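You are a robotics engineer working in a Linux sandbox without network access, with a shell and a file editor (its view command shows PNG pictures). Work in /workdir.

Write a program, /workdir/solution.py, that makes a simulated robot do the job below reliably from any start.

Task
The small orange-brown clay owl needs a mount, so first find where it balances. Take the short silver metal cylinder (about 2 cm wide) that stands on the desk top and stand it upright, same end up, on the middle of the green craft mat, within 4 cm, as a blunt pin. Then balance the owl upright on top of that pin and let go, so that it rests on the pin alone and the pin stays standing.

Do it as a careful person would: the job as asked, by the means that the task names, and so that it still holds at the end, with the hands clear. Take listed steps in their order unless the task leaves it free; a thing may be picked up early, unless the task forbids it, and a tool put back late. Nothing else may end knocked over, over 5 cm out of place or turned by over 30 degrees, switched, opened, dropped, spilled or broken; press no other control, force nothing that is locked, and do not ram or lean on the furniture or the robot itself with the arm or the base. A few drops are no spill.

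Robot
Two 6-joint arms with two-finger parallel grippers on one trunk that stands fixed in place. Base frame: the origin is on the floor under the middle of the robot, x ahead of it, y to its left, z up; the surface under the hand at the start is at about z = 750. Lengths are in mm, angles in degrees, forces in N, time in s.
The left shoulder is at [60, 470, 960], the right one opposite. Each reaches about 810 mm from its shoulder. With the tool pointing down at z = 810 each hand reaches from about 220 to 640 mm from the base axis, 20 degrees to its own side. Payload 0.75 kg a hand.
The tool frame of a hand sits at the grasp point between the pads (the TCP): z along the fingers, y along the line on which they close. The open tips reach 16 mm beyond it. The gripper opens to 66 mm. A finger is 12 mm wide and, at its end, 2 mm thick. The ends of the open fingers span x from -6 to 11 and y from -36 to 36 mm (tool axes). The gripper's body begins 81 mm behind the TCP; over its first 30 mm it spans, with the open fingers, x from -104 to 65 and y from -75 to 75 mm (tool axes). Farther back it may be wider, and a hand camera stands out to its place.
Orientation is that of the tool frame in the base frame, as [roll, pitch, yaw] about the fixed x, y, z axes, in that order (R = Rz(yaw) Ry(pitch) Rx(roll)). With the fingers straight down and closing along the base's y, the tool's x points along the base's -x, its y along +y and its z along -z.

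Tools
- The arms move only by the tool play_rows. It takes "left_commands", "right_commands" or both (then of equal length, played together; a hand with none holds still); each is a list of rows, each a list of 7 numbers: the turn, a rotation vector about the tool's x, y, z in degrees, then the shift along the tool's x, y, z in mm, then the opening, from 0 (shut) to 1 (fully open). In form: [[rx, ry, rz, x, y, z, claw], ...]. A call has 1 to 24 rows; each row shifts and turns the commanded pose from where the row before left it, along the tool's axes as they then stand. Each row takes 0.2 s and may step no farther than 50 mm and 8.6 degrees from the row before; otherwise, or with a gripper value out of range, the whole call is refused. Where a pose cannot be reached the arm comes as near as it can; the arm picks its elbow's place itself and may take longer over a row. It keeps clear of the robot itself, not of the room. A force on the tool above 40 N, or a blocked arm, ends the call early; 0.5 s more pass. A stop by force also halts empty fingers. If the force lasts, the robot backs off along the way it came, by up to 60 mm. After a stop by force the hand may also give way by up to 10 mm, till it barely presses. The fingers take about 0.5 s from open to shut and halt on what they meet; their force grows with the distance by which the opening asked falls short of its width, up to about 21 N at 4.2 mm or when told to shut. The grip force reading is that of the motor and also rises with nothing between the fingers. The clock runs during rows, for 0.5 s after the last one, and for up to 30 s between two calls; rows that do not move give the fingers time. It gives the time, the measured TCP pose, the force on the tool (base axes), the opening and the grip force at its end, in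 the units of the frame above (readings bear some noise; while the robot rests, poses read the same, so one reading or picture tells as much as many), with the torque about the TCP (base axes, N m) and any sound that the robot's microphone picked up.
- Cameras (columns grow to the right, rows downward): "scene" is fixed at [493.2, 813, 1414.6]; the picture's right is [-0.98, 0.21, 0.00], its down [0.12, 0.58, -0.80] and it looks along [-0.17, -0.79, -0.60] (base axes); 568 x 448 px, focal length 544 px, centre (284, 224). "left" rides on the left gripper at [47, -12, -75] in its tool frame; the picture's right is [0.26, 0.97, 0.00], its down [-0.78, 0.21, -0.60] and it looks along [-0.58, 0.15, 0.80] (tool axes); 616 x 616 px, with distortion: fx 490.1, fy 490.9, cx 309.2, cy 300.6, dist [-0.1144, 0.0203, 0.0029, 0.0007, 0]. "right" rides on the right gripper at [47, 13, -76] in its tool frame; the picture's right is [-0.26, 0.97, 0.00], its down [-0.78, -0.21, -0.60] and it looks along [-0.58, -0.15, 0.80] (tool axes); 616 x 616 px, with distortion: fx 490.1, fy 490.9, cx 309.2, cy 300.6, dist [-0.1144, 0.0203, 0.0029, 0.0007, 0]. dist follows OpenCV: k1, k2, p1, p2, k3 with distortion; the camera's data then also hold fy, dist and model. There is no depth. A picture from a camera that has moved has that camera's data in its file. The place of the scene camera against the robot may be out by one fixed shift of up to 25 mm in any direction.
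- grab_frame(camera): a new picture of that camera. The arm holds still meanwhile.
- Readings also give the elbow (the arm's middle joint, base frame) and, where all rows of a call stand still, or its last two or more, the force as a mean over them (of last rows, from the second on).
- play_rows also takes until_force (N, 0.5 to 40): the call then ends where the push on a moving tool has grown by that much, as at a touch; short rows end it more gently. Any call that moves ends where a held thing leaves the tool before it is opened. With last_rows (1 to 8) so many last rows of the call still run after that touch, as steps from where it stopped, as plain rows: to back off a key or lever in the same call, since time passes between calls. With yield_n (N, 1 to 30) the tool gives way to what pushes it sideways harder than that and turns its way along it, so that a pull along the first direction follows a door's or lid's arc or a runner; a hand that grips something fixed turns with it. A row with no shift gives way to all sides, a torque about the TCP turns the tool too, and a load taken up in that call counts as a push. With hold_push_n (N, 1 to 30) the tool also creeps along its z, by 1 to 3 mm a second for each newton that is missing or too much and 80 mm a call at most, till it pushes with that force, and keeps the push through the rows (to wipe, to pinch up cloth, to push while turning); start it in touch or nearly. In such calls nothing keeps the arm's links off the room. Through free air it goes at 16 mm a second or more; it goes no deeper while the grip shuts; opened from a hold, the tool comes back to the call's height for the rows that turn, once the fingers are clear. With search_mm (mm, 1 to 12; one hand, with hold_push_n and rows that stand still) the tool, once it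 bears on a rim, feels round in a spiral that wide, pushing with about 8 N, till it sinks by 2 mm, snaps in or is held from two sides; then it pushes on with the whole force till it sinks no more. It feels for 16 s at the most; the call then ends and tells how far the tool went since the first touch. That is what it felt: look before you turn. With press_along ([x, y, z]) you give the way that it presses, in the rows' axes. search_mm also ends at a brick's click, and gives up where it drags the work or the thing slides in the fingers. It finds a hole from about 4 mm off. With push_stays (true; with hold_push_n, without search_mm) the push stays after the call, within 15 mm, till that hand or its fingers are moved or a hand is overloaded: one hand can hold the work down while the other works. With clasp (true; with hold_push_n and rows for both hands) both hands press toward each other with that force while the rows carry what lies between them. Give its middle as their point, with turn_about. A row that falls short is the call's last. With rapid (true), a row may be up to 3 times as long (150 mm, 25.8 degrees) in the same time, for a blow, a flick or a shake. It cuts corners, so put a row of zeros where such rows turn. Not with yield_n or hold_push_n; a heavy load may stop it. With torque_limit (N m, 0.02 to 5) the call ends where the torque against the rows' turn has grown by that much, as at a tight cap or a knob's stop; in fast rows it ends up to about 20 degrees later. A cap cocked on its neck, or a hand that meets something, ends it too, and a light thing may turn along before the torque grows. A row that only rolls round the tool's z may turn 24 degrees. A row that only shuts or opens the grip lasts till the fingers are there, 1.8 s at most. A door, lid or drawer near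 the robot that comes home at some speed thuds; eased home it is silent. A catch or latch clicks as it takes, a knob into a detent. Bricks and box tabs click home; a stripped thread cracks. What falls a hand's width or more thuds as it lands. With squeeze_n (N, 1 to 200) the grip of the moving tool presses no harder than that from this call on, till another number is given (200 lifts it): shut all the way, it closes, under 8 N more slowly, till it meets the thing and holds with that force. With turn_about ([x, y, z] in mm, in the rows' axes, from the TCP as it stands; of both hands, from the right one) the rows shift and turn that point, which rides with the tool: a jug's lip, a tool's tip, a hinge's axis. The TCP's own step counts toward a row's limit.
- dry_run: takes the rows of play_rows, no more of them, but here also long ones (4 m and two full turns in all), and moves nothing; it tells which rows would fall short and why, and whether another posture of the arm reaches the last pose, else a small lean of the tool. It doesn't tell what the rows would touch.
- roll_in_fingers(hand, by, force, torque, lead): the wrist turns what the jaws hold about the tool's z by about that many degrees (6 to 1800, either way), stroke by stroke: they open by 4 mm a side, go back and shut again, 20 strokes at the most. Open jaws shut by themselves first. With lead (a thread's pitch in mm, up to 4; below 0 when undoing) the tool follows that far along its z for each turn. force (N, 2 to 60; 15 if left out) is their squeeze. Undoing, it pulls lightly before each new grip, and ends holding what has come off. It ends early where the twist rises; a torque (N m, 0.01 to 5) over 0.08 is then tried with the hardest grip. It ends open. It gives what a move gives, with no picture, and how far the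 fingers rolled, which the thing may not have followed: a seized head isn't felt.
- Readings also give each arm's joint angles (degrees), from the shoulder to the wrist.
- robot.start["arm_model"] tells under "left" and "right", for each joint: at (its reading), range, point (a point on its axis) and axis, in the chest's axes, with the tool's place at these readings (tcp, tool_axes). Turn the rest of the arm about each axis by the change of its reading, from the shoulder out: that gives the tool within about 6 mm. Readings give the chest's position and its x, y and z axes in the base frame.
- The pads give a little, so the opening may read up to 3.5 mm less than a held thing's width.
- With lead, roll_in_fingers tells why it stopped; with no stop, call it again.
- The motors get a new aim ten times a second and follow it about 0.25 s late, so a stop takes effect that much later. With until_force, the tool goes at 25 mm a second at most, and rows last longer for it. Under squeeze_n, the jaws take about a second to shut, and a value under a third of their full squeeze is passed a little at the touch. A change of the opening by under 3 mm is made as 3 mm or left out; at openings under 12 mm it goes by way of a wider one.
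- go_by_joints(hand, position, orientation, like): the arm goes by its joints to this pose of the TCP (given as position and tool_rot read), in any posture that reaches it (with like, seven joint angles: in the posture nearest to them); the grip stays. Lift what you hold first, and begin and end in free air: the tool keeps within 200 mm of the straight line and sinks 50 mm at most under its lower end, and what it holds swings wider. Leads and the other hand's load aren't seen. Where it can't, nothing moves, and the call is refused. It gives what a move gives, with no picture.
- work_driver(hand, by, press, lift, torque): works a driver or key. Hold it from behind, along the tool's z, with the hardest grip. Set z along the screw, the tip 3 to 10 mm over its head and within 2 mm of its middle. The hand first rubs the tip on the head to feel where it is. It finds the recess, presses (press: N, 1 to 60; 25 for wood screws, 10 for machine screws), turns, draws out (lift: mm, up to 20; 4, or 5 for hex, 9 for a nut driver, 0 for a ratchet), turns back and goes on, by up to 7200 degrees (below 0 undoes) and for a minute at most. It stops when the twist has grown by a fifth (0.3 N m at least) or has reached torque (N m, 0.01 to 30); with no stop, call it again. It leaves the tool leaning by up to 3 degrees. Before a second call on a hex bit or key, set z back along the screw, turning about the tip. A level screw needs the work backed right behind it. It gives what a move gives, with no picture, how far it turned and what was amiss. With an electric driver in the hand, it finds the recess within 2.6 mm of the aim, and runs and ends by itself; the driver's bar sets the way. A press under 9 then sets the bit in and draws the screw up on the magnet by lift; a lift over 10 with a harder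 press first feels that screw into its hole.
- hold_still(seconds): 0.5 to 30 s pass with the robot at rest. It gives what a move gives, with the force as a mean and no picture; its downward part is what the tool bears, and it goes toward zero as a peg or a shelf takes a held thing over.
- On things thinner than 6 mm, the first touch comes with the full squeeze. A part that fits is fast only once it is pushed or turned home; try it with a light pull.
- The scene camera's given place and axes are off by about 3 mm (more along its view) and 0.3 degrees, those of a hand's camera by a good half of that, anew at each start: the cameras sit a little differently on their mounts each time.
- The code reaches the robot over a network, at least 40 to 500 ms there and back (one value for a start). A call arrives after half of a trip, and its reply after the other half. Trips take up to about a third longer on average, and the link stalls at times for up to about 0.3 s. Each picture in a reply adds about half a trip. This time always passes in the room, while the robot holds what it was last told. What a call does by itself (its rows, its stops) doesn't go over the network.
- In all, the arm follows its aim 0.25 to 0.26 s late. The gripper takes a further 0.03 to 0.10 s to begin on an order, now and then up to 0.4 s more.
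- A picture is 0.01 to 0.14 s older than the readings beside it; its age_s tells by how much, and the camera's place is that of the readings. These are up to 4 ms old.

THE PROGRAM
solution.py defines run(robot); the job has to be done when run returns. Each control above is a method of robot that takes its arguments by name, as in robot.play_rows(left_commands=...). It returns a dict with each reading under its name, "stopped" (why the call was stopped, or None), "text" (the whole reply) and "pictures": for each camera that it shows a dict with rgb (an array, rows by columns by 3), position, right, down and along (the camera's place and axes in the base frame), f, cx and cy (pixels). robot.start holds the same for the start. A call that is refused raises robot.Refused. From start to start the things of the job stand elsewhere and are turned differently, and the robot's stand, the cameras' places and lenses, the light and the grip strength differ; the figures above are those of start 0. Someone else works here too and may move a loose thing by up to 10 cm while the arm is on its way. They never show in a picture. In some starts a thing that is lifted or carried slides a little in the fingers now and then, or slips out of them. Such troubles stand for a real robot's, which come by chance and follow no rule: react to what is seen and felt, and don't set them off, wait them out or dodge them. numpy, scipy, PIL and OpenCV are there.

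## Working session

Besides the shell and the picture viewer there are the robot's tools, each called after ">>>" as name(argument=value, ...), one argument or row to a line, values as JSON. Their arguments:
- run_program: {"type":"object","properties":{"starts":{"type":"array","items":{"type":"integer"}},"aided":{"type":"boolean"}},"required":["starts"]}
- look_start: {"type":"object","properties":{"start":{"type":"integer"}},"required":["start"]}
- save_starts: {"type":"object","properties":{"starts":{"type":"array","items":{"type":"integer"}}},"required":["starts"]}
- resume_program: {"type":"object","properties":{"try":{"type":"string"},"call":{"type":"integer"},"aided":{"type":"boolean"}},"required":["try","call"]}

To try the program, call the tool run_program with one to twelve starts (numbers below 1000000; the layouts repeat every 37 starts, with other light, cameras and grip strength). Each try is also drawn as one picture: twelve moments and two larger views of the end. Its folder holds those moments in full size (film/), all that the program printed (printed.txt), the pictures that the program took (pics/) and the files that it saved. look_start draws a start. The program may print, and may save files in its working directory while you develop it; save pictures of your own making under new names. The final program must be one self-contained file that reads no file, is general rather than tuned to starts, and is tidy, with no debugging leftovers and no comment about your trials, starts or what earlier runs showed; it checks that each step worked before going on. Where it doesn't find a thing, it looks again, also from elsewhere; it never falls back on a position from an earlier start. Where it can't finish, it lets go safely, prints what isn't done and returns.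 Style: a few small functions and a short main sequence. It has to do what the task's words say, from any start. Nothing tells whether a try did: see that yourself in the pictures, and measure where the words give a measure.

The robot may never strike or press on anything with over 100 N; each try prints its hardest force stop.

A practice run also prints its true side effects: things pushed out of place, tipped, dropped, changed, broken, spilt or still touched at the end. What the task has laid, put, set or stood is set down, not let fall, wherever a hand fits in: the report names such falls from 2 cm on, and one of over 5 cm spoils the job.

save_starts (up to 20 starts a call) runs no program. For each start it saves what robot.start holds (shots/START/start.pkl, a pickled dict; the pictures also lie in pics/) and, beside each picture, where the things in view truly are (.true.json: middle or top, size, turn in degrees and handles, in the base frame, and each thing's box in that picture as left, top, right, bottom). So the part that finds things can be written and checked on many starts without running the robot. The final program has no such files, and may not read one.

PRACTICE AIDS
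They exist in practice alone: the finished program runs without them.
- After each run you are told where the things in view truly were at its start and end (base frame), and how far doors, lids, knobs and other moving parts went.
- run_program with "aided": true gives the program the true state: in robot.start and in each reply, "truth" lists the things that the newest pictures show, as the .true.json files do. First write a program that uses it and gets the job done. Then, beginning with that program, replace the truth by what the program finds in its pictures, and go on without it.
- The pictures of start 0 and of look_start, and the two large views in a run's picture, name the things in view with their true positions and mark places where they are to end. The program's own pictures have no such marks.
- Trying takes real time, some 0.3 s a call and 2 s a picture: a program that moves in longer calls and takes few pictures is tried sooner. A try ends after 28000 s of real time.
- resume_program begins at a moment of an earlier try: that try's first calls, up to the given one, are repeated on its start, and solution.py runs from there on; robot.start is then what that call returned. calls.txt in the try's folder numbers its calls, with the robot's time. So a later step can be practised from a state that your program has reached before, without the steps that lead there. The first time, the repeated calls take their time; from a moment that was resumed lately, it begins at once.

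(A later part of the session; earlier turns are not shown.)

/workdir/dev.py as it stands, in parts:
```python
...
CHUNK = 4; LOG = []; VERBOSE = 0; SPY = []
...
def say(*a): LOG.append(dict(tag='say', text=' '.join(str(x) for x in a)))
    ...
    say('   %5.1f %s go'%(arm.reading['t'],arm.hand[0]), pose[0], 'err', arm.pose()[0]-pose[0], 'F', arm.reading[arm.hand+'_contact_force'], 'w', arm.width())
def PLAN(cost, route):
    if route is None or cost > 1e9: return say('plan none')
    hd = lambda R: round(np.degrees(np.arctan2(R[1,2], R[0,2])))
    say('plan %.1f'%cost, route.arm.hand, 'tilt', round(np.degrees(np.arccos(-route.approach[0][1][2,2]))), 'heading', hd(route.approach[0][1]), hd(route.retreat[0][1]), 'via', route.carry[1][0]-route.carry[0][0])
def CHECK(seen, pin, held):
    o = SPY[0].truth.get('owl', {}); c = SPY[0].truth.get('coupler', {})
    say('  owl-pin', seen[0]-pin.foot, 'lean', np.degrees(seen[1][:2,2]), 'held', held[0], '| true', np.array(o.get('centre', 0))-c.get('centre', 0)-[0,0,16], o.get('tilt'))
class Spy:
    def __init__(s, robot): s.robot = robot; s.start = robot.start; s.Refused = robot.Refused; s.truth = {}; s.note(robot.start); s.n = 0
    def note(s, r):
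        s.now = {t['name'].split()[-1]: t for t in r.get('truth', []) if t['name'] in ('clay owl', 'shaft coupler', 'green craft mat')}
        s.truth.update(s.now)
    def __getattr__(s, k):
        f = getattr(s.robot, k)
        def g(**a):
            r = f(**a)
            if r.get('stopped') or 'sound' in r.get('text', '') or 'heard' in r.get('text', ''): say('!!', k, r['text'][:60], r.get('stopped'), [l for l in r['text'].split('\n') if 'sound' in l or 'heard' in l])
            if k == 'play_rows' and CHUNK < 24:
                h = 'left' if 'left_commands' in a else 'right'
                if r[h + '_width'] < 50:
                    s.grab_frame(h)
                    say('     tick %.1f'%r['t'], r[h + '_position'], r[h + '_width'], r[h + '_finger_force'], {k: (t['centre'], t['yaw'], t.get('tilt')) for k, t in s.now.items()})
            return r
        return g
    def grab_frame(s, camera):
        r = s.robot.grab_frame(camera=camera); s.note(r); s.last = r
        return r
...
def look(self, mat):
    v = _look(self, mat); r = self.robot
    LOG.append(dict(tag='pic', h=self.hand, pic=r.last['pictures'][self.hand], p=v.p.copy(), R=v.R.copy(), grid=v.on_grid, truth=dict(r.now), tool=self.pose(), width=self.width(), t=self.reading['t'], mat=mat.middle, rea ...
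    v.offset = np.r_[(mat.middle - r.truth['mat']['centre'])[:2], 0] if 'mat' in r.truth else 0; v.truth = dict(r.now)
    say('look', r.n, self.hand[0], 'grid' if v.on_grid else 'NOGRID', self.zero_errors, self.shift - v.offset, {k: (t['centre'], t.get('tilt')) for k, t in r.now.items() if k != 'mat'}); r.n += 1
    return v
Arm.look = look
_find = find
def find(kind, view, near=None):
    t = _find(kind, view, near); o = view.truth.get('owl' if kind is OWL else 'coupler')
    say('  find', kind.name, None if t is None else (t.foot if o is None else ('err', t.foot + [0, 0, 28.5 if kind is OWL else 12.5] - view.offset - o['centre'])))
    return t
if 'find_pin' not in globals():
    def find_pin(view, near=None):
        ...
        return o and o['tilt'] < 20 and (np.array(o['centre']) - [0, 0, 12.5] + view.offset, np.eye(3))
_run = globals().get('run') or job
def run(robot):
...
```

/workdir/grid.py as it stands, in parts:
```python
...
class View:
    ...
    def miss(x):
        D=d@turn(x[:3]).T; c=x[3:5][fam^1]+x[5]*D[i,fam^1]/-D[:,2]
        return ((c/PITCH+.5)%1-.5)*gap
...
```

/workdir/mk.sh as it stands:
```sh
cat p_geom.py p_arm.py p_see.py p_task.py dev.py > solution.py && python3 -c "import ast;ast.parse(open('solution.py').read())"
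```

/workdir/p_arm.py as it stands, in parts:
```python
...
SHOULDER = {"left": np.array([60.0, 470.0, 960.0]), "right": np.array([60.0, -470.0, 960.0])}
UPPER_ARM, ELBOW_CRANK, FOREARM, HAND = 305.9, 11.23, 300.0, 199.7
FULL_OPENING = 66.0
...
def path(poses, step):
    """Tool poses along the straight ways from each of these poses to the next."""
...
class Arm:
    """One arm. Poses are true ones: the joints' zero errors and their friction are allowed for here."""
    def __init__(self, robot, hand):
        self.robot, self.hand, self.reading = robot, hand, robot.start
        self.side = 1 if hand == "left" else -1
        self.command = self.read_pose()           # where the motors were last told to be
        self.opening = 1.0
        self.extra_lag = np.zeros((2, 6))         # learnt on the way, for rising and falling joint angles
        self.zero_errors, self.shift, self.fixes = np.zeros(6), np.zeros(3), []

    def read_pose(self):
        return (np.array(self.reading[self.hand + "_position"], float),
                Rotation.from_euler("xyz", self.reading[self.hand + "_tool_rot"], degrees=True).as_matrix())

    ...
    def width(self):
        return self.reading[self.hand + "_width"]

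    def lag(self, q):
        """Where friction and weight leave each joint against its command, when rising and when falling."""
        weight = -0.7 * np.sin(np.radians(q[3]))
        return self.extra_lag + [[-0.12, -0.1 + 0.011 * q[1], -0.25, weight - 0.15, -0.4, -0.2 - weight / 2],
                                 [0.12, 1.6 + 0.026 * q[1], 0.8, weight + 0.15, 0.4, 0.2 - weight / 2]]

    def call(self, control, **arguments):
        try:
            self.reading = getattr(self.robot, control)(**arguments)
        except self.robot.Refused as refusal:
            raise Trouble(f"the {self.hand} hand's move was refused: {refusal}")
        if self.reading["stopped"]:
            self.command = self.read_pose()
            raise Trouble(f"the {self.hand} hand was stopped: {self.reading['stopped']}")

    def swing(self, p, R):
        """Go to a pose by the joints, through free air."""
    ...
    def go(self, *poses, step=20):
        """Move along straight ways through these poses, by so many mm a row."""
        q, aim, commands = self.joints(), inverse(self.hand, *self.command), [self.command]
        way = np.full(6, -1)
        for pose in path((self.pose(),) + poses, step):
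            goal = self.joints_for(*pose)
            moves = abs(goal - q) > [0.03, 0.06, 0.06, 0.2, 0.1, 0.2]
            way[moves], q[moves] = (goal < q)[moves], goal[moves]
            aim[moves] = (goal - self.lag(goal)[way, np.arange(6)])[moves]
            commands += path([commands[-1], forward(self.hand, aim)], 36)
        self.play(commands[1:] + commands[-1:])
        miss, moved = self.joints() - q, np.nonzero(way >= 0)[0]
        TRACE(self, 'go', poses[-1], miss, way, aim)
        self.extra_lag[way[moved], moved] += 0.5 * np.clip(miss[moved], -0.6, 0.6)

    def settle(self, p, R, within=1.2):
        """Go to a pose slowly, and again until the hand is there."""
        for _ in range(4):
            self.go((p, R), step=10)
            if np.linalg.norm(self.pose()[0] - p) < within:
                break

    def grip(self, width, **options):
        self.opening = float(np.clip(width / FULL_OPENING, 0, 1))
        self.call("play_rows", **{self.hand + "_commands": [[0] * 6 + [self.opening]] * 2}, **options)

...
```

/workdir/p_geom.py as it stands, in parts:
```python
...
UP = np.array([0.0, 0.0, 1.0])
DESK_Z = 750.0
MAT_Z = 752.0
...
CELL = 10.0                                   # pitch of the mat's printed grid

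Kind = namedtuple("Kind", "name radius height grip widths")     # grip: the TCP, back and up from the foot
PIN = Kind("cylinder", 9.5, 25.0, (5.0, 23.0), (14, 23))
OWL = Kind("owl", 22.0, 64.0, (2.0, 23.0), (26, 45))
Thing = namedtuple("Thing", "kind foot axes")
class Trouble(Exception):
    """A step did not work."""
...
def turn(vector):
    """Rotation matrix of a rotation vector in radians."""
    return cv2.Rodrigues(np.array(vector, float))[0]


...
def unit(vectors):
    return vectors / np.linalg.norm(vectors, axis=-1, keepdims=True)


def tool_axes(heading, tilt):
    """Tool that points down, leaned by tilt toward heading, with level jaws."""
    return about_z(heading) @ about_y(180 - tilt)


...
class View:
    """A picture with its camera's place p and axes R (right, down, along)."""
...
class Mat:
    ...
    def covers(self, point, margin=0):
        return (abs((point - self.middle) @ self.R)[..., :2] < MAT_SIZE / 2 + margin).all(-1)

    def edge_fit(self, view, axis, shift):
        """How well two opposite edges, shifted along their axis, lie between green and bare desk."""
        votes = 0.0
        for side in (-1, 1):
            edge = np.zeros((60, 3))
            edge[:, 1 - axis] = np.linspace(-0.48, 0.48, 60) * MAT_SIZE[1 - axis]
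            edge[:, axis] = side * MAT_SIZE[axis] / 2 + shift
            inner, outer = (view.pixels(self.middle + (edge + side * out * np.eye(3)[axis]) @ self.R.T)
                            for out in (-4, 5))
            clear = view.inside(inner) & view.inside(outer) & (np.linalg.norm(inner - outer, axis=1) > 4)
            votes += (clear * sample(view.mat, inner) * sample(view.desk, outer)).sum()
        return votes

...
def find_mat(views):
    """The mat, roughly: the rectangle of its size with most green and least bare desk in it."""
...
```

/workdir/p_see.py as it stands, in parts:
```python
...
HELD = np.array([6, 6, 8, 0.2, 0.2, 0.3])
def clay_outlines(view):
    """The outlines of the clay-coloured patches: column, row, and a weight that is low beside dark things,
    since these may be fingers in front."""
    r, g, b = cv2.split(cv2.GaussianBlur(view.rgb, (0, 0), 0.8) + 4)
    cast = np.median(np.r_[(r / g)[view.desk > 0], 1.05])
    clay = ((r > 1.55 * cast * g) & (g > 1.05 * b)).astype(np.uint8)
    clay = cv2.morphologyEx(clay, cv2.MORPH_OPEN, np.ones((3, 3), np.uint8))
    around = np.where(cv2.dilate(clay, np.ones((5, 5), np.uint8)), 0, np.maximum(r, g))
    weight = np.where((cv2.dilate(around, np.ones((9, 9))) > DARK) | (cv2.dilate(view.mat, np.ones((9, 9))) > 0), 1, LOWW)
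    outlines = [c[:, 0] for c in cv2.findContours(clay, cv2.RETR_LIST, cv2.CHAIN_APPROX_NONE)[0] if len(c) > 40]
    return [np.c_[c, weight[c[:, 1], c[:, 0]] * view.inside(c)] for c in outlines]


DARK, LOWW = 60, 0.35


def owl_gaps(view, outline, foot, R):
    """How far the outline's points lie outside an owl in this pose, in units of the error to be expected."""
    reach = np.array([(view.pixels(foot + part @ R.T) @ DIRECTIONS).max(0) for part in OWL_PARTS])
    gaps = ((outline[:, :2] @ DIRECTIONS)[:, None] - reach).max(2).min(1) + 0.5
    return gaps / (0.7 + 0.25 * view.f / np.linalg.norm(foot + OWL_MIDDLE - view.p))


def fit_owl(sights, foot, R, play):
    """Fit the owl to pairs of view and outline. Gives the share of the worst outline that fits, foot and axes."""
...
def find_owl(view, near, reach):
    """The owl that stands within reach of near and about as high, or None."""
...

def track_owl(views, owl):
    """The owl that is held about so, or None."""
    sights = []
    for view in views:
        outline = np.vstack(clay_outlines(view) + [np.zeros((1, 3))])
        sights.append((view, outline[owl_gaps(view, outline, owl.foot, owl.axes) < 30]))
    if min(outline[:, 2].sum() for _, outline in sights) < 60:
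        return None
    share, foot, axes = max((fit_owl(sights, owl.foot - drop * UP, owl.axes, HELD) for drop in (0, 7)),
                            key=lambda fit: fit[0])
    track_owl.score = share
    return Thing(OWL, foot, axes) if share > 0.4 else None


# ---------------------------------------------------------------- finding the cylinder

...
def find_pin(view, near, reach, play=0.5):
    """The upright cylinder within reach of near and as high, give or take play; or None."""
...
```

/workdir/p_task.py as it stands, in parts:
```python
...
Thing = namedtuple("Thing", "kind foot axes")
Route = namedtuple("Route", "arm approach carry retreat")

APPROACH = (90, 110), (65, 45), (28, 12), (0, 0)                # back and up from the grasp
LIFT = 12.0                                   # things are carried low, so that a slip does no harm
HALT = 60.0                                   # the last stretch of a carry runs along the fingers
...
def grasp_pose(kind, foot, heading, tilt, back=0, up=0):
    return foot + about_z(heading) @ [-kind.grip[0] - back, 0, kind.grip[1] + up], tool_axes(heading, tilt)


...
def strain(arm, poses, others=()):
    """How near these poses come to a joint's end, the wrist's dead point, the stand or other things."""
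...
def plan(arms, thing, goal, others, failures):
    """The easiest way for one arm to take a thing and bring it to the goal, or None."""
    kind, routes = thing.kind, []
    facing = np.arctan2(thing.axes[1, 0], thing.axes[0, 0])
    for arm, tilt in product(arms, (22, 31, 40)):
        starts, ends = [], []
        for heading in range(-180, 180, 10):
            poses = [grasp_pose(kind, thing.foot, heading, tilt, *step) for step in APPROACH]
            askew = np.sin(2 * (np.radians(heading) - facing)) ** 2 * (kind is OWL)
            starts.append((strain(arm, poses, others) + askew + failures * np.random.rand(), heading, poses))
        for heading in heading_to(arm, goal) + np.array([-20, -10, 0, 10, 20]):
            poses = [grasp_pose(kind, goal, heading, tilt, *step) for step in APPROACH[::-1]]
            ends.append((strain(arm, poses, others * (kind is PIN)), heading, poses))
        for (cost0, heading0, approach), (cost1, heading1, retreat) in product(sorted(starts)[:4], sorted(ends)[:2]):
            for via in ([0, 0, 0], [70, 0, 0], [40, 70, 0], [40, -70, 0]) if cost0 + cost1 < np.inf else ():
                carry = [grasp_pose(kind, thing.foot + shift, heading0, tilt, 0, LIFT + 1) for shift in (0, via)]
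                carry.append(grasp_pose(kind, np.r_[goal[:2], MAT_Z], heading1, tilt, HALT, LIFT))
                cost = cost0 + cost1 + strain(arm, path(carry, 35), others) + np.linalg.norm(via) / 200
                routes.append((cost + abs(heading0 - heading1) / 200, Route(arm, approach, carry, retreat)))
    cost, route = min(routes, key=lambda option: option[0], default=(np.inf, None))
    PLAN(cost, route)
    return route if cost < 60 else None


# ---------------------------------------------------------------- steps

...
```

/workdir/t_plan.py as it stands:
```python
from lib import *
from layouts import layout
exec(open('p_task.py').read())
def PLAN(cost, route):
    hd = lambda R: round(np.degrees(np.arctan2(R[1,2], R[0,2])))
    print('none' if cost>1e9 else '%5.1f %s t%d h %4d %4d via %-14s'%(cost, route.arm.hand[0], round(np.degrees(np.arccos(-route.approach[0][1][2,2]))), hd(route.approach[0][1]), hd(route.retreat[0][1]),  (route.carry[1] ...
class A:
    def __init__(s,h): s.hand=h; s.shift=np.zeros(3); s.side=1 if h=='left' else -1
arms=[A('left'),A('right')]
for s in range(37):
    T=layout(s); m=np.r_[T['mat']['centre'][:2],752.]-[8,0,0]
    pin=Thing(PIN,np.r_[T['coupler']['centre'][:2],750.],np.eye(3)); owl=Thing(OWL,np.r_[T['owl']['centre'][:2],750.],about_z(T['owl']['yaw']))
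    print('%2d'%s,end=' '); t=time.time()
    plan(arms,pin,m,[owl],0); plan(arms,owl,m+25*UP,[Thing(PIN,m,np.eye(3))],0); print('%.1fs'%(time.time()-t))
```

```bash
cd /workdir && python3 - <<'E'
s=open('p_see.py').read()
a=s.index('def track_owl'); b=s.index('# ---------------------------------------------------------------- finding the cylinder')
s=s[:a]+'''def track_owl(views, owl):
    """How well an owl that is held about so fits these views, and that owl."""
    sights = []
    for view in views:
        outline = np.vstack(clay_outlines(view) + [np.zeros((1, 3))])
        sights.append((view, outline[owl_gaps(view, outline, owl.foot, owl.axes) < 30]))
    if min(outline[:, 2].sum() for _, outline in sights) < 60:
        return 0, owl
    share, foot, axes = max((fit_owl(sights, owl.foot - drop * UP, owl.axes, HELD) for drop in (0, 7)),
                            key=lambda fit: fit[0])
    return share, Thing(OWL, foot, axes)


'''+s[b:]
s=s.replace("DARK, LOWW = 60, 0.35\n\n\n","").replace('''    weight = np.where((cv2.dilate(around, np.ones((9, 9))) > DARK) | (cv2.dilate(view.mat, np.ones((9, 9))) > 0), 1, LOWW)''','''    weight = np.where(cv2.dilate((around > 60) | view.mat, np.ones((9, 9))), 1, 0.35)''')
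open('p_see.py','w').write(s)

s=open('p_arm.py').read()
a=s.index('    def lag(self, q):'); b=s.index('    def call(')
s=s[:a]+'''    def lag(self, q):
        """Where friction and weight leave each joint against its command, when rising and when falling."""
        upper, fore, roll = np.sin(np.radians([q[1] + ELBOW_CRANK, q[1] + q[2], q[3]]))
        return self.extra_lag + [
            [-0.1, -0.42 + 0.64 * upper + 0.26 * fore, -0.6 + 0.7 * fore, -0.15 - 0.2 * roll, -0.2, -0.2],
            [0.1, 0.15 + 1.85 * upper + 1.55 * fore, 0.35 + 0.55 * fore, 0.15 - 0.2 * roll, 0.25, 0.2]]

'''+s[b:]
s=s.replace('''        self.opening = 1.0
''','''        self.opening, self.grasp = 1.0, None
''')
s=s.replace('''            self.command = self.read_pose()
            raise Trouble(f"the {self.hand} hand was stopped''','''            self.command = self.read_pose()
            if "left the tool" in self.reading["stopped"]:
                self.grasp = None
            raise Trouble(f"the {self.hand} hand was stopped''')
s=s.replace("def settle(self, p, R, within=1.2):","def settle(self, p, R, within=2.0):").replace("for _ in range(4):\n            self.go","for _ in range(3):\n            self.go")
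s=s.replace("0.5 * np.clip(miss[moved], -0.6, 0.6)","0.4 * np.clip(miss[moved], -0.5, 0.5)")
open('p_arm.py','w').write(s)

s=open('p_geom.py').read()
s=s.replace('''    def edge_fit(self''','''    def under(self, point):
        """The place on the mat or the desk below this point."""
        return np.r_[point[:2], MAT_Z if self.covers(point) else DESK_Z]

    def edge_fit(self''')
open('p_geom.py','w').write(s)

s=open('p_task.py').read()
a=s.index('Kind = namedtuple'); b=s.index('Route = namedtuple')
s=s[:a]+s[b:]
s=s.replace('"arm approach carry retreat")','"arm approach carry")').replace("Route(arm, approach, carry, retreat)","Route(arm, approach, carry)")
s=s.replace("LIFT = 12.0 ","RETREAT = (0, 60), (60, 110)\nLIFT = 17.0 ")
s=s.replace('''for step in APPROACH[::-1]]
            ends.append((strain(arm, poses, others * (kind is PIN)), heading, poses))''','''for step in ((0, 0), (0, 12), *RETREAT)]
            ends.append((strain(arm, poses, others * (goal[2] == MAT_Z)), heading))''')
s=s.replace("(cost1, heading1, retreat)","(cost1, heading1)")
s=s.replace("grasp_pose(kind, thing.foot + shift, heading0, tilt, 0, LIFT + 1)","grasp_pose(kind, np.r_[thing.foot[:2], MAT_Z] + shift, heading0, tilt, 0, LIFT)")
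s=s.replace("    PLAN(cost, route)\n","    PLAN(cost, route)\n")
a=s.index('# ---------------------------------------------------------------- steps')
s=s[:a]+'''# ---------------------------------------------------------------- handling

def ahead_of(arm):
    """The level direction in which the fingers lean."""
    return unit(np.cross(arm.pose()[1][:, 1], UP))


def lean(thing):
    return np.degrees(np.arccos(min(thing.axes[2, 2], 1)))


class Grasp:
    """How a thing sits in a hand, and the last spot passed where it could be set down."""

    def __init__(self, arm, thing):
        self.arm, self.kind, self.spot = arm, thing.kind, thing.foot
        self.note(thing)
        self.first_foot = self.foot

    def note(self, thing):
        p, R = self.arm.pose()
        self.foot, self.axes = (thing.foot - p) @ R, R.T @ thing.axes

    def thing(self):
        p, R = self.arm.pose()
        return Thing(self.kind, p + R @ self.foot, R @ self.axes)

    def pose(self, foot, upright=0.0):
        """The tool pose that brings the thing's foot to this place, and takes this share off its lean."""
        R = self.arm.pose()[1]
        R = turn(upright * np.cross(R @ self.axes[:, 2], UP)) @ R
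        return foot - R @ self.foot, R

    def check(self, *views):
        """See how the thing sits now."""
        if self.kind is PIN:
            thing = find_pin(views[0], self.thing().foot - 3 * UP, 40, play=6)
        else:
            share, thing = track_owl(views, self.thing())
            thing = thing if share > 0.45 else None
        HELDLOG(self, thing, views[-1])
        if thing is None:
            raise Trouble(f"the {self.kind.name} is not seen as it should sit in the hand")
        self.note(thing)
        if np.linalg.norm(self.foot - self.first_foot) > 13 or lean(thing) > 18:
            raise Trouble(f"the {self.kind.name} has slid in the fingers")
        return thing


def pick_up(route, thing, mat):
    """Close in on the thing, looking on the way, and grip it."""
    arm, kind, seen = route.arm, thing.kind, thing
    arm.swing(*route.approach[0])
    for (p, R), within in zip(route.approach[1:], (6, 4, 2)):
        seen = find(kind, arm.look(mat), mat.under(seen.foot), 20)
        if seen is None:
            raise Trouble(f"the {kind.name} is not where it was")
        arm.settle(p + seen.foot - thing.foot, R, within)
    arm.grip(0, squeeze_n=SQUEEZE)
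    if not kind.widths[0] < arm.width() < kind.widths[1]:
        raise Trouble(f"the {kind.name} is not between the fingers")
    arm.grasp = Grasp(arm, seen)


def carry(route, mat):
    """Lift the held thing and carry it along the route in short stages, each at the height that it then needs."""
    arm, grasp = route.arm, route.arm.grasp
    for p, R in route.carry[:1] + path(route.carry, 70):
        p = p + (MAT_Z + LIFT - (p + R @ grasp.foot)[2]) * UP
        arm.go((p, R), step=10)
        foot = grasp.check(arm.look(mat)).foot
        if mat.covers(foot, -20) == mat.covers(foot, 20):
            grasp.spot = mat.under(foot)
        if foot[2] < MAT_Z + LIFT - 4:
            arm.go(grasp.pose(np.r_[foot[:2], MAT_Z + LIFT]), step=10)


def set_down(arm, spot):
    """Stand the held thing on this spot and draw the hand away."""
    grasp = arm.grasp
    arm.go(grasp.pose(np.r_[spot[:2], max(grasp.thing().foot[2], MAT_Z + LIFT)]), step=10)
    arm.settle(*grasp.pose(spot + 5 * UP))
    arm.go(grasp.pose(spot - 1 * UP), step=3)
    back_off(arm)


def back_off(arm):
    """Open the fingers and draw them up and back."""
    arm.grasp = None
    arm.grip(FULL_OPENING)
    p, R = arm.pose()
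    arm.go(*[(p - back * ahead_of(arm) + up * UP, R) for back, up in RETREAT], step=12)


def park(arm):
    """Set down what the hand holds and take it out of the way."""
    if arm.grasp:
        set_down(arm, arm.grasp.spot)
    if arm.pose()[0][2] < MAT_Z + 120:
        back_off(arm)
    arm.swing(SHOULDER[arm.hand] + [190, -130 * arm.side, 120], tool_axes(-35 * arm.side, 0))


# ---------------------------------------------------------------- the steps of the job

def find(kind, view, near, reach):
    return (find_owl if kind is OWL else find_pin)(view, near, reach)


def survey(arms, mat):
    """The pin and the owl, as seen from above, or None once the owl is on the pin.
    What is not found is looked for from other places."""
    found = {}
    for ahead, aside, heading in (-235, 310, 88), (-200, 200, 95), (-170, 260, 55), (-200, 60, 100):
        views = []
        for arm in arms:
            arm.swing(mat.middle + [ahead, aside * arm.side, 248], tool_axes(-heading * arm.side, 0))
            views.append(arm.look(mat))
            park(arm)
        raised = [find_owl(view, mat.middle + PIN.height * UP, 30) for view in views]
        if all(raised) and np.linalg.norm(raised[0].foot - raised[1].foot) < 15:
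            return None
        for kind in PIN, OWL:
            seen = [(view, find(kind, view, mat.middle - [150, 0, 1], 400)) for view in views]
            seen = [(np.linalg.norm(thing.foot - view.p), thing) for view, thing in seen if thing]
            if seen:
                thing = min(seen, key=lambda sight: sight[0])[1]
                found[kind] = thing._replace(foot=mat.under(thing.foot))
        if len(found) == 2:
            return found[PIN], found[OWL]
    raise Trouble("no upright " + " or ".join(kind.name for kind in (PIN, OWL) if kind not in found) + " was found")


def watch(arm, holder, mat):
    """Bring the free hand's camera to where it sees the held owl and the pin from the side."""
    ahead = ahead_of(holder)
    spot = mat.under(holder.grasp.thing().foot + ahead * HALT / 2)
    across = np.degrees(np.arctan2(ahead[1], ahead[0])) + 90 * holder.side
    ways = [[grasp_pose(OWL, spot, across + more, tilt, back, up) for up in (130, 28)]
            for more, tilt, back in product((0, -15, 15), (30, 38), (125, 150, 175))]
    high, low = min(ways, key=lambda way: strain(arm, way) + np.linalg.norm(way[1][0] - spot) / 30)
    arm.swing(*high)
    arm.look(mat)
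    arm.go(low)


def agree(arm, side, mat):
    """The grid's cells look alike: place the holding hand in the one that suits the other hand's view of the owl."""
    front, fits = arm.look(mat), []
    place, owl = front.p, arm.grasp.thing()
    for cells in product((0, -1, 1), (0, -1, 1), [0]):
        shift = CELL * mat.R @ cells
        front.p = place + shift
        fits.append((track_owl([side, front], owl._replace(foot=owl.foot + shift))[0], shift))
    AGREE(fits)
    arm.shift = arm.shift + max(fits, key=lambda fit: fit[0])[1]


def mount(arm, watcher, pin, mat):
    """Bring the held owl upright over the pin, lower it until it rests there, and let go."""
    grasp = arm.grasp
    watch(watcher, arm, mat)
    agree(arm, watcher.look(mat), mat)
    for _ in range(14):
        side = watcher.look(mat)
        owl = grasp.check(side, arm.look(mat))
        top = pin.foot + PIN.height * UP
        aside, gap = np.linalg.norm((owl.foot - top)[:2]), (owl.foot - top)[2]
        if aside > 30:
            pin = find(PIN, side, mat.under(pin.foot), 20)
            if pin is None:
                raise Trouble("the cylinder is not where it was")
            top = pin.foot + PIN.height * UP
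        CHECK(owl, pin, gap)
        clearance = np.clip(aside, 5, 13)
        if aside < 3.5 and lean(owl) < 4 and gap < 1.2:
            return back_off(arm)
        if aside < 2.5 and lean(owl) < 3 and gap < 7:
            arm.go(grasp.pose(top - 1 * UP, upright=0), step=2)
        elif gap < clearance - 3:
            arm.go(grasp.pose(owl.foot + (clearance - gap) * UP), step=6)
        else:
            arm.go(grasp.pose(top + (clearance - 0.5) * UP, upright=lean(owl) > 2), step=8)
    raise Trouble("the owl could not be lined up with the cylinder")


SQUEEZE = 12


def next_move(arms, pin, owl, mat, failures):
    """What to move next, where to, and by which route. If the direct way is barred, a thing goes part of the way."""
    placed = np.linalg.norm(pin.foot - mat.middle) < 25
    moves = [(owl, pin.foot + PIN.height * UP) if placed else (pin, mat.middle - [8, 0, 0])]
    for thing in [owl] if placed else [pin, owl]:
        moves.append((thing, mat.under(mat.middle + 130 * unit(thing.foot - mat.middle - [1, 0, 0]))))
    for thing, goal in moves:
        route = plan(arms, thing, goal, [pin if thing is owl else owl], failures)
        if route and np.linalg.norm(goal - thing.foot) > 20:
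            return thing, goal, route
    raise Trouble("no hand can bring the " + moves[0][0].kind.name + " there")


def run(robot):
    arms, failures = [Arm(robot, hand) for hand in ("left", "right")], 0
    for _ in range(8):
        try:
            for arm in arms:
                park(arm)
            mat = find_mat([View(robot.grab_frame(camera="scene")["pictures"]["scene"])])
            things = survey(arms, mat)
            if things is None:
                print("Done: the owl rests on the cylinder in the middle of the mat.")
                return
            thing, goal, route = next_move(arms, *things, mat, failures)
            pick_up(route, thing, mat)
            carry(route, mat)
            if goal[2] > MAT_Z:
                mount(route.arm, arms[route.arm is arms[0]], things[0], mat)
            else:
                set_down(route.arm, goal)
        except Trouble as trouble:
            print("Trouble:", trouble)
            say("TROUBLE", trouble)
            failures += 1
            if "no upright" in str(trouble): break
'''
open('p_task.py','w').write(s)

s=open('dev.py').read()
a=s.index('def PLAN'); b=s.index('class Spy')
s=s[:a]+'''def PLAN(cost, route):
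    if route is None or cost > 1e9: return say('plan none')
    hd = lambda R: round(np.degrees(np.arctan2(R[1,2], R[0,2])))
    say('plan %.1f'%cost, route.arm.hand, 'tilt', round(np.degrees(np.arccos(-route.approach[0][1][2,2]))), 'heading', hd(route.approach[0][1]), hd(route.carry[-1][1]), 'via', route.carry[1][0]-route.carry[0][0])
def CHECK(owl, pin, gap):
    o = SPY[0].truth.get('owl', {}); c = SPY[0].truth.get('coupler', {})
    say('  owl-pin', owl.foot-pin.foot-25*UP, 'lean', np.degrees(owl.axes[:2,2]), '| true', np.array(o.get('centre', 0))-c.get('centre', 0)-[0,0,41], o.get('tilt'))
def AGREE(fits): say('  agree', np.array([f[0] for f in fits]) * 10)
def HELDLOG(g, thing, view):
    o = view.truth.get('owl' if g.kind is OWL else 'coupler'); h = 28.5 if g.kind is OWL else 12.5
    if thing is None: return say('  held NONE', o and (o['centre'], o['tilt']))
    p, R = g.arm.pose()
    say('  held', g.kind.name, 'w', g.arm.width(), 'slid', R @ ((thing.foot - p) @ R - g.first_foot), 'foot z %.1f lean %.0f' % (thing.foot[2] - 752, lean(thing)), o and ('err', thing.foot + thing.axes[:, 2] * h - view.offset - o['centre'], o['tilt']))
'''+s[b:]
a=s.index("            if k == 'play_rows' and CHUNK"); b=s.index("            return r\n        return g")
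s=s[:a]+s[b:]
a=s.index('_find = find'); b=s.index("_run = globals()")
s=s[:a]+'''_find = find
def find(kind, view, near, reach):
    t = _find(kind, view, near, reach); o = view.truth.get('owl' if kind is OWL else 'coupler')
    say('  find', kind.name, '%.2f' % (find_owl if kind is OWL else find_pin).score, None if t is None else (t.foot if o is None else ('err', t.foot + [0, 0, 28.5 if kind is OWL else 12.5] - view.offset - o['centre'])))
    return t
'''+s[b:]
open('dev.py','w').write(s)
E
sh mk.sh; sed -i 's/route.retreat\[0\]/route.carry[-1]/; s/PLAN(cost, route)$/PLAN(cost, route)/' t_plan.py; python3 t_plan.py | awk '{print}' | cut -c1-100 | awk 'NR%4==1 || /none/'
```

```text
 0 Traceback (most recent call last):
  File "/workdir/t_plan.py", line 14, in <module>
    plan(arms,pin,m,[owl],0); plan(arms,owl,m+25*UP,[Thing(PIN,m,np.eye(3))],0); print('%.1fs'%(time.time()-t))
    ~~~~^^^^^^^^^^^^^^^^^^^^
  File "<string>", line 56, in plan
TypeError: can't multiply sequence by non-int of type 'numpy.bool'
```

>>> run_program(
  starts=[1,3,4,7,11,12],
  aided=true,
)

```text
start 1: the program crashed; ended at 11 s after 9 calls; force stops 0; side effects: none; picture: runs/012_start1/film.png
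truly, at the start (base frame, mm): shaft coupler middle [308.0, 151.0, 762.0], turned -31.0 degrees; green craft mat middle [595.0, -28.0, 751.0], turned -90.0 degrees; clay owl middle [327.0, -147.0, 778.0], turned -112.0 degrees; motor mount middle [449.0, 290.0, 758.0], turned -90.0 degrees; computer mouse middle [415.0, -378.0, 765.0], turned -96.0 degrees; laptop lid middle [440.0, 570.0, 774.0], turned to -0.0 degrees (shut 0.0, open 115.0); laptop middle [440.0, 570.0, 758.0], turned -90.0 degrees; filament tube middle [606.0, -444.0, 1097.0]
truly, at the end (base frame, mm): shaft coupler middle [308.0, 151.0, 762.0], turned -31.0 degrees; green craft mat middle [595.0, -28.0, 751.0], turned -90.0 degrees; clay owl middle [327.0, -147.0, 778.0], turned -112.0 degrees; computer mouse middle [415.0, -378.0, 765.0], turned -96.0 degrees; filament tube middle [606.0, -444.0, 1097.0]; motor mount middle [449.0, 290.0, 758.0], turned -90.0 degrees
truly, parts that move: laptop lid turns from 0 (shut) to 115 (open) degrees: -0 at the start, -0 to -0 on the way, -0 at the end; belt tension knob turns from 0 (shut) to 360 (open) degrees: 0 at the start, 0 to 0 on the way, 0 at the end; desk printer print head slides from 0 (shut) to 140 (open) mm: 0 at the start, 0 to 0 on the way, 0 at the end; desk printer gantry slides from 0 (shut) to 240 (open) mm: -0 at the start, -0 to -0 on the way, -0 at the end; desk printer bed slides from 0 (shut) to 110 (open) mm: 0 at the start, 0 to 0 on the way, 0 at the end
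Traceback (most recent call last):
  File "solution.py", line 868, in run
    try: _run(robot)
         ~~~~^^^^^^^
  File "solution.py", line 799, in run
    thing, goal, route = next_move(arms, *things, mat, failures)
                         ~~~~~~~~~^^^^^^^^^^^^^^^^^^^^^^^^^^^^^^
  File "solution.py", line 782, in next_move
    route = plan(arms, thing, goal, [pin if thing is owl else owl], failures)
  File "solution.py", line 574, in plan
    ends.append((strain(arm, poses, others * (goal[2] == MAT_Z)), heading))
                                    ~~~~~~~^~~~~~~~~~~~~~~~~~~~
TypeError: can't multiply sequence by non-int of type 'numpy.bool'

start 3: the program crashed; ended at 10 s after 9 calls; force stops 0; side effects: none; picture: runs/012_start3/film.png
truly, at the start (base frame, mm): shaft coupler middle [225.0, 208.0, 762.0], turned -151.0 degrees; green craft mat middle [495.0, 22.0, 751.0], turned -90.0 degrees; clay owl middle [255.0, -159.0, 778.0], turned 148.0 degrees; motor mount middle [349.0, 340.0, 758.0], turned -90.0 degrees; computer mouse middle [315.0, -328.0, 765.0], turned -96.0 degrees; filament tube middle [506.0, -394.0, 1097.0]; laptop lid middle [340.0, 620.0, 774.0], turned to -0.0 degrees (shut 0.0, open 115.0); laptop middle [340.0, 620.0, 758.0], turned -90.0 degrees; usb hub middle [550.0, 580.0, 765.0], turned -90.0 degrees; usb cable middle [694.0, 374.0, 753.0]; feeder tube middle [655.0, -335.0, 1129.0]
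truly, at the end (base frame, mm): shaft coupler middle [225.0, 208.0, 762.0], turned -151.0 degrees; green craft mat middle [495.0, 22.0, 751.0], turned -90.0 degrees; clay owl middle [255.0, -159.0, 778.0], turned 148.0 degrees; filament tube middle [506.0, -394.0, 1097.0]; computer mouse middle [315.0, -328.0, 765.0], turned -96.0 degrees; motor mount middle [349.0, 340.0, 758.0], turned -90.0 degrees; desk printer print head middle [487.0, -554.0, 924.0], slid to 0.0 (shut 0.0, open 140.0); belt tension knob middle [255.0, -587.0, 800.0], turned to 0.0 degrees (shut 0.0, open 360.0); print head cable middle [546.0, -596.0, 1103.0]; desk printer gantry middle [541.0, -554.0, 896.0], slid to -0.0 (shut 0.0, open 240.0); feeder tube middle [655.0, -335.0, 1129.0]; short black lead middle [239.0, -586.0, 752.0]; laptop lid middle [340.0, 620.0, 774.0], turned to -0.0 degrees (shut 0.0, open 115.0); black build plate middle [480.0, -599.0, 854.0], turned -90.0 degrees; desk printer bed middle [488.0, -596.0, 846.0], slid to 0.0 (shut 0.0, open 110.0)
truly, parts that move: laptop lid turns from 0 (shut) to 115 (open) degrees: -0 at the start, -0 to -0 on the way, -0 at the end; desk printer print head slides from 0 (shut) to 140 (open) mm: 0 at the start, 0 to 0 on the way, 0 at the end; desk printer gantry slides from 0 (shut) to 240 (open) mm: -0 at the start, -0 to -0 on the way, -0 at the end; desk printer bed slides from 0 (shut) to 110 (open) mm: 0 at the start, 0 to 0 on the way, 0 at the end; belt tension knob turns from 0 (shut) to 360 (open) degrees: 0 at the start, 0 to 0 on the way, 0 at the end
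Traceback (most recent call last):
  File "solution.py", line 868, in run
    try: _run(robot)
         ~~~~^^^^^^^
  File "solution.py", line 799, in run
    thing, goal, route = next_move(arms, *things, mat, failures)
                         ~~~~~~~~~^^^^^^^^^^^^^^^^^^^^^^^^^^^^^^
  File "solution.py", line 782, in next_move
    route = plan(arms, thing, goal, [pin if thing is owl else owl], failures)
  File "solution.py", line 574, in plan
    ends.append((strain(arm, poses, others * (goal[2] == MAT_Z)), heading))
                                    ~~~~~~~^~~~~~~~~~~~~~~~~~~~
TypeError: can't multiply sequence by non-int of type 'numpy.bool'

start 4: the program crashed; ended at 10 s after 9 calls; force stops 0; side effects: none; picture: runs/012_start4/film.png
truly, at the start (base frame, mm): shaft coupler middle [303.0, 169.0, 762.0], turned 1.0 degrees; green craft mat middle [545.0, 22.0, 751.0], turned -90.0 degrees; clay owl middle [332.0, -144.0, 778.0], turned 110.0 degrees; motor mount middle [399.0, 340.0, 758.0], turned -90.0 degrees; computer mouse middle [365.0, -328.0, 765.0], turned -96.0 degrees; filament tube middle [556.0, -394.0, 1097.0]
truly, at the end (base frame, mm): shaft coupler middle [303.0, 169.0, 762.0], turned 1.0 degrees; green craft mat middle [545.0, 22.0, 751.0], turned -90.0 degrees; clay owl middle [332.0, -144.0, 778.0], turned 110.0 degrees; filament tube middle [556.0, -394.0, 1097.0]; computer mouse middle [365.0, -328.0, 765.0], turned -96.0 degrees; motor mount middle [399.0, 340.0, 758.0], turned -90.0 degrees; belt tension knob middle [305.0, -587.0, 800.0], turned to 0.0 degrees (shut 0.0, open 360.0); desk printer print head middle [537.0, -554.0, 924.0], slid to 0.0 (shut 0.0, open 140.0); short black lead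 middle [289.0, -586.0, 752.0]; laptop lid middle [390.0, 620.0, 774.0], turned to -0.0 degrees (shut 0.0, open 115.0); print head cable middle [596.0, -597.0, 1103.0]; desk printer gantry middle [591.0, -554.0, 896.0], slid to -0.0 (shut 0.0, open 240.0); black build plate middle [530.0, -599.0, 854.0], turned -90.0 degrees; desk printer bed middle [538.0, -597.0, 846.0], slid to 0.0 (shut 0.0, open 110.0)
truly, parts that move: laptop lid turns from 0 (shut) to 115 (open) degrees: -0 at the start, -0 to -0 on the way, -0 at the end; belt tension knob turns from 0 (shut) to 360 (open) degrees: 0 at the start, 0 to 0 on the way, 0 at the end; desk printer print head slides from 0 (shut) to 140 (open) mm: 0 at the start, 0 to 0 on the way, 0 at the end; desk printer gantry slides from 0 (shut) to 240 (open) mm: -0 at the start, -0 to -0 on the way, -0 at the end; desk printer bed slides from 0 (shut) to 110 (open) mm: 0 at the start, 0 to 0 on the way, 0 at the end
Traceback (most recent call last):
  File "solution.py", line 868, in run
    try: _run(robot)
         ~~~~^^^^^^^
  File "solution.py", line 799, in run
    thing, goal, route = next_move(arms, *things, mat, failures)
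                         ~~~~~~~~~^^^^^^^^^^^^^^^^^^^^^^^^^^^^^^
  File "solution.py", line 782, in next_move
    route = plan(arms, thing, goal, [pin if thing is owl else owl], failures)
  File "solution.py", line 574, in plan
    ends.append((strain(arm, poses, others * (goal[2] == MAT_Z)), heading))
                                    ~~~~~~~^~~~~~~~~~~~~~~~~~~~
TypeError: can't multiply sequence by non-int of type 'numpy.bool'

start 7: the program crashed; ended at 12 s after 9 calls; force stops 0; side effects: none; picture: runs/012_start7/film.png
truly, at the start (base frame, mm): shaft coupler middle [339.0, 27.0, 762.0], turned -139.0 degrees; green craft mat middle [545.0, -28.0, 751.0], turned -90.0 degrees; clay owl middle [306.0, -200.0, 778.0], turned -13.0 degrees; computer mouse middle [365.0, -378.0, 765.0], turned -96.0 degrees; filament tube middle [556.0, -444.0, 1097.0]; motor mount middle [399.0, 290.0, 758.0], turned -90.0 degrees; feeder tube middle [705.0, -385.0, 1129.0]; desk printer print head middle [537.0, -604.0, 924.0], slid to 0.0 (shut 0.0, open 140.0)
truly, at the end (base frame, mm): shaft coupler middle [339.0, 27.0, 762.0], turned -139.0 degrees; green craft mat middle [545.0, -28.0, 751.0], turned -90.0 degrees; clay owl middle [306.0, -200.0, 778.0], turned -13.0 degrees; filament tube middle [556.0, -444.0, 1097.0]; computer mouse middle [365.0, -378.0, 765.0], turned -96.0 degrees; motor mount middle [399.0, 290.0, 758.0], turned -90.0 degrees; belt tension knob middle [305.0, -637.0, 800.0], turned to 0.0 degrees (shut 0.0, open 360.0); desk printer print head middle [537.0, -604.0, 924.0], slid to 0.0 (shut 0.0, open 140.0); short black lead middle [289.0, -636.0, 752.0]
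truly, parts that move: desk printer print head slides from 0 (shut) to 140 (open) mm: 0 at the start, 0 to 0 on the way, 0 at the end; laptop lid turns from 0 (shut) to 115 (open) degrees: -0 at the start, -0 to -0 on the way, -0 at the end; belt tension knob turns from 0 (shut) to 360 (open) degrees: 0 at the start, 0 to 0 on the way, 0 at the end; desk printer gantry slides from 0 (shut) to 240 (open) mm: -0 at the start, -0 to -0 on the way, -0 at the end; desk printer bed slides from 0 (shut) to 110 (open) mm: 0 at the start, 0 to 0 on the way, 0 at the end
Traceback (most recent call last):
  File "solution.py", line 868, in run
    try: _run(robot)
         ~~~~^^^^^^^
  File "solution.py", line 799, in run
    thing, goal, route = next_move(arms, *things, mat, failures)
                         ~~~~~~~~~^^^^^^^^^^^^^^^^^^^^^^^^^^^^^^
  File "solution.py", line 782, in next_move
    route = plan(arms, thing, goal, [pin if thing is owl else owl], failures)
  File "solution.py", line 574, in plan
    ends.append((strain(arm, poses, others * (goal[2] == MAT_Z)), heading))
                                    ~~~~~~~^~~~~~~~~~~~~~~~~~~~
TypeError: can't multiply sequence by non-int of type 'numpy.bool'

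start 11: the program crashed; ended at 11 s after 9 calls; force stops 0; side effects: none; picture: runs/012_start11/film.png
truly, at the start (base frame, mm): shaft coupler middle [341.0, 106.0, 762.0], turned 154.0 degrees; green craft mat middle [595.0, 22.0, 751.0], turned -90.0 degrees; clay owl middle [347.0, -149.0, 778.0], turned -68.0 degrees; motor mount middle [449.0, 340.0, 758.0], turned -90.0 degrees; computer mouse middle [415.0, -328.0, 765.0], turned -96.0 degrees; filament tube middle [606.0, -394.0, 1097.0]
truly, at the end (base frame, mm): shaft coupler middle [341.0, 106.0, 762.0], turned 154.0 degrees; green craft mat middle [595.0, 22.0, 751.0], turned -90.0 degrees; clay owl middle [347.0, -149.0, 778.0], turned -68.0 degrees; computer mouse middle [415.0, -328.0, 765.0], turned -96.0 degrees; filament tube middle [606.0, -394.0, 1097.0]; motor mount middle [449.0, 340.0, 758.0], turned -90.0 degrees; belt tension knob middle [355.0, -587.0, 800.0], turned to 0.0 degrees (shut 0.0, open 360.0); short black lead middle [339.0, -586.0, 752.0]; desk printer print head middle [587.0, -554.0, 924.0], slid to 0.0 (shut 0.0, open 140.0)
truly, parts that move: belt tension knob turns from 0 (shut) to 360 (open) degrees: 0 at the start, 0 to 0 on the way, 0 at the end; desk printer print head slides from 0 (shut) to 140 (open) mm: 0 at the start, 0 to 0 on the way, 0 at the end; laptop lid turns from 0 (shut) to 115 (open) degrees: -0 at the start, -0 to -0 on the way, -0 at the end; desk printer gantry slides from 0 (shut) to 240 (open) mm: -0 at the start, -0 to -0 on the way, -0 at the end; desk printer bed slides from 0 (shut) to 110 (open) mm: 0 at the start, 0 to 0 on the way, 0 at the end
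Traceback (most recent call last):
  File "solution.py", line 868, in run
    try: _run(robot)
         ~~~~^^^^^^^
  File "solution.py", line 799, in run
    thing, goal, route = next_move(arms, *things, mat, failures)
                         ~~~~~~~~~^^^^^^^^^^^^^^^^^^^^^^^^^^^^^^
  File "solution.py", line 782, in next_move
    route = plan(arms, thing, goal, [pin if thing is owl else owl], failures)
  File "solution.py", line 574, in plan
    ends.append((strain(arm, poses, others * (goal[2] == MAT_Z)), heading))
                                    ~~~~~~~^~~~~~~~~~~~~~~~~~~~
TypeError: can't multiply sequence by non-int of type 'numpy.bool'

start 12: the program crashed; ended at 11 s after 9 calls; force stops 0; side effects: none; picture: runs/012_start12/film.png
truly, at the start (base frame, mm): shaft coupler middle [243.0, 86.0, 762.0], turned 119.0 degrees; green craft mat middle [545.0, 22.0, 751.0], turned -90.0 degrees; clay owl middle [278.0, -75.0, 778.0], turned 23.0 degrees; motor mount middle [399.0, 340.0, 758.0], turned -90.0 degrees; computer mouse middle [365.0, -328.0, 765.0], turned -96.0 degrees; filament tube middle [556.0, -394.0, 1097.0]; feeder tube middle [705.0, -335.0, 1129.0]
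truly, at the end (base frame, mm): shaft coupler middle [243.0, 86.0, 762.0], turned 119.0 degrees; green craft mat middle [545.0, 22.0, 751.0], turned -90.0 degrees; clay owl middle [278.0, -75.0, 778.0], turned 23.0 degrees; filament tube middle [556.0, -394.0, 1097.0]; computer mouse middle [365.0, -328.0, 765.0], turned -96.0 degrees; motor mount middle [399.0, 340.0, 758.0], turned -90.0 degrees; belt tension knob middle [305.0, -587.0, 800.0], turned to 0.0 degrees (shut 0.0, open 360.0); desk printer print head middle [537.0, -554.0, 924.0], slid to 0.0 (shut 0.0, open 140.0); short black lead middle [289.0, -586.0, 752.0]; print head cable middle [596.0, -597.0, 1103.0]; desk printer gantry middle [591.0, -554.0, 896.0], slid to -0.0 (shut 0.0, open 240.0)
truly, parts that move: laptop lid turns from 0 (shut) to 115 (open) degrees: -0 at the start, -0 to -0 on the way, -0 at the end; belt tension knob turns from 0 (shut) to 360 (open) degrees: 0 at the start, 0 to 0 on the way, 0 at the end; desk printer print head slides from 0 (shut) to 140 (open) mm: 0 at the start, 0 to 0 on the way, 0 at the end; desk printer gantry slides from 0 (shut) to 240 (open) mm: -0 at the start, -0 to -0 on the way, -0 at the end; desk printer bed slides from 0 (shut) to 110 (open) mm: 0 at the start, 0 to 0 on the way, 0 at the end
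Traceback (most recent call last):
  File "solution.py", line 868, in run
    try: _run(robot)
         ~~~~^^^^^^^
  File "solution.py", line 799, in run
    thing, goal, route = next_move(arms, *things, mat, failures)
                         ~~~~~~~~~^^^^^^^^^^^^^^^^^^^^^^^^^^^^^^
  File "solution.py", line 782, in next_move
    route = plan(arms, thing, goal, [pin if thing is owl else owl], failures)
  File "solution.py", line 574, in plan
    ends.append((strain(arm, poses, others * (goal[2] == MAT_Z)), heading))
                                    ~~~~~~~^~~~~~~~~~~~~~~~~~~~
TypeError: can't multiply sequence by non-int of type 'numpy.bool'
```

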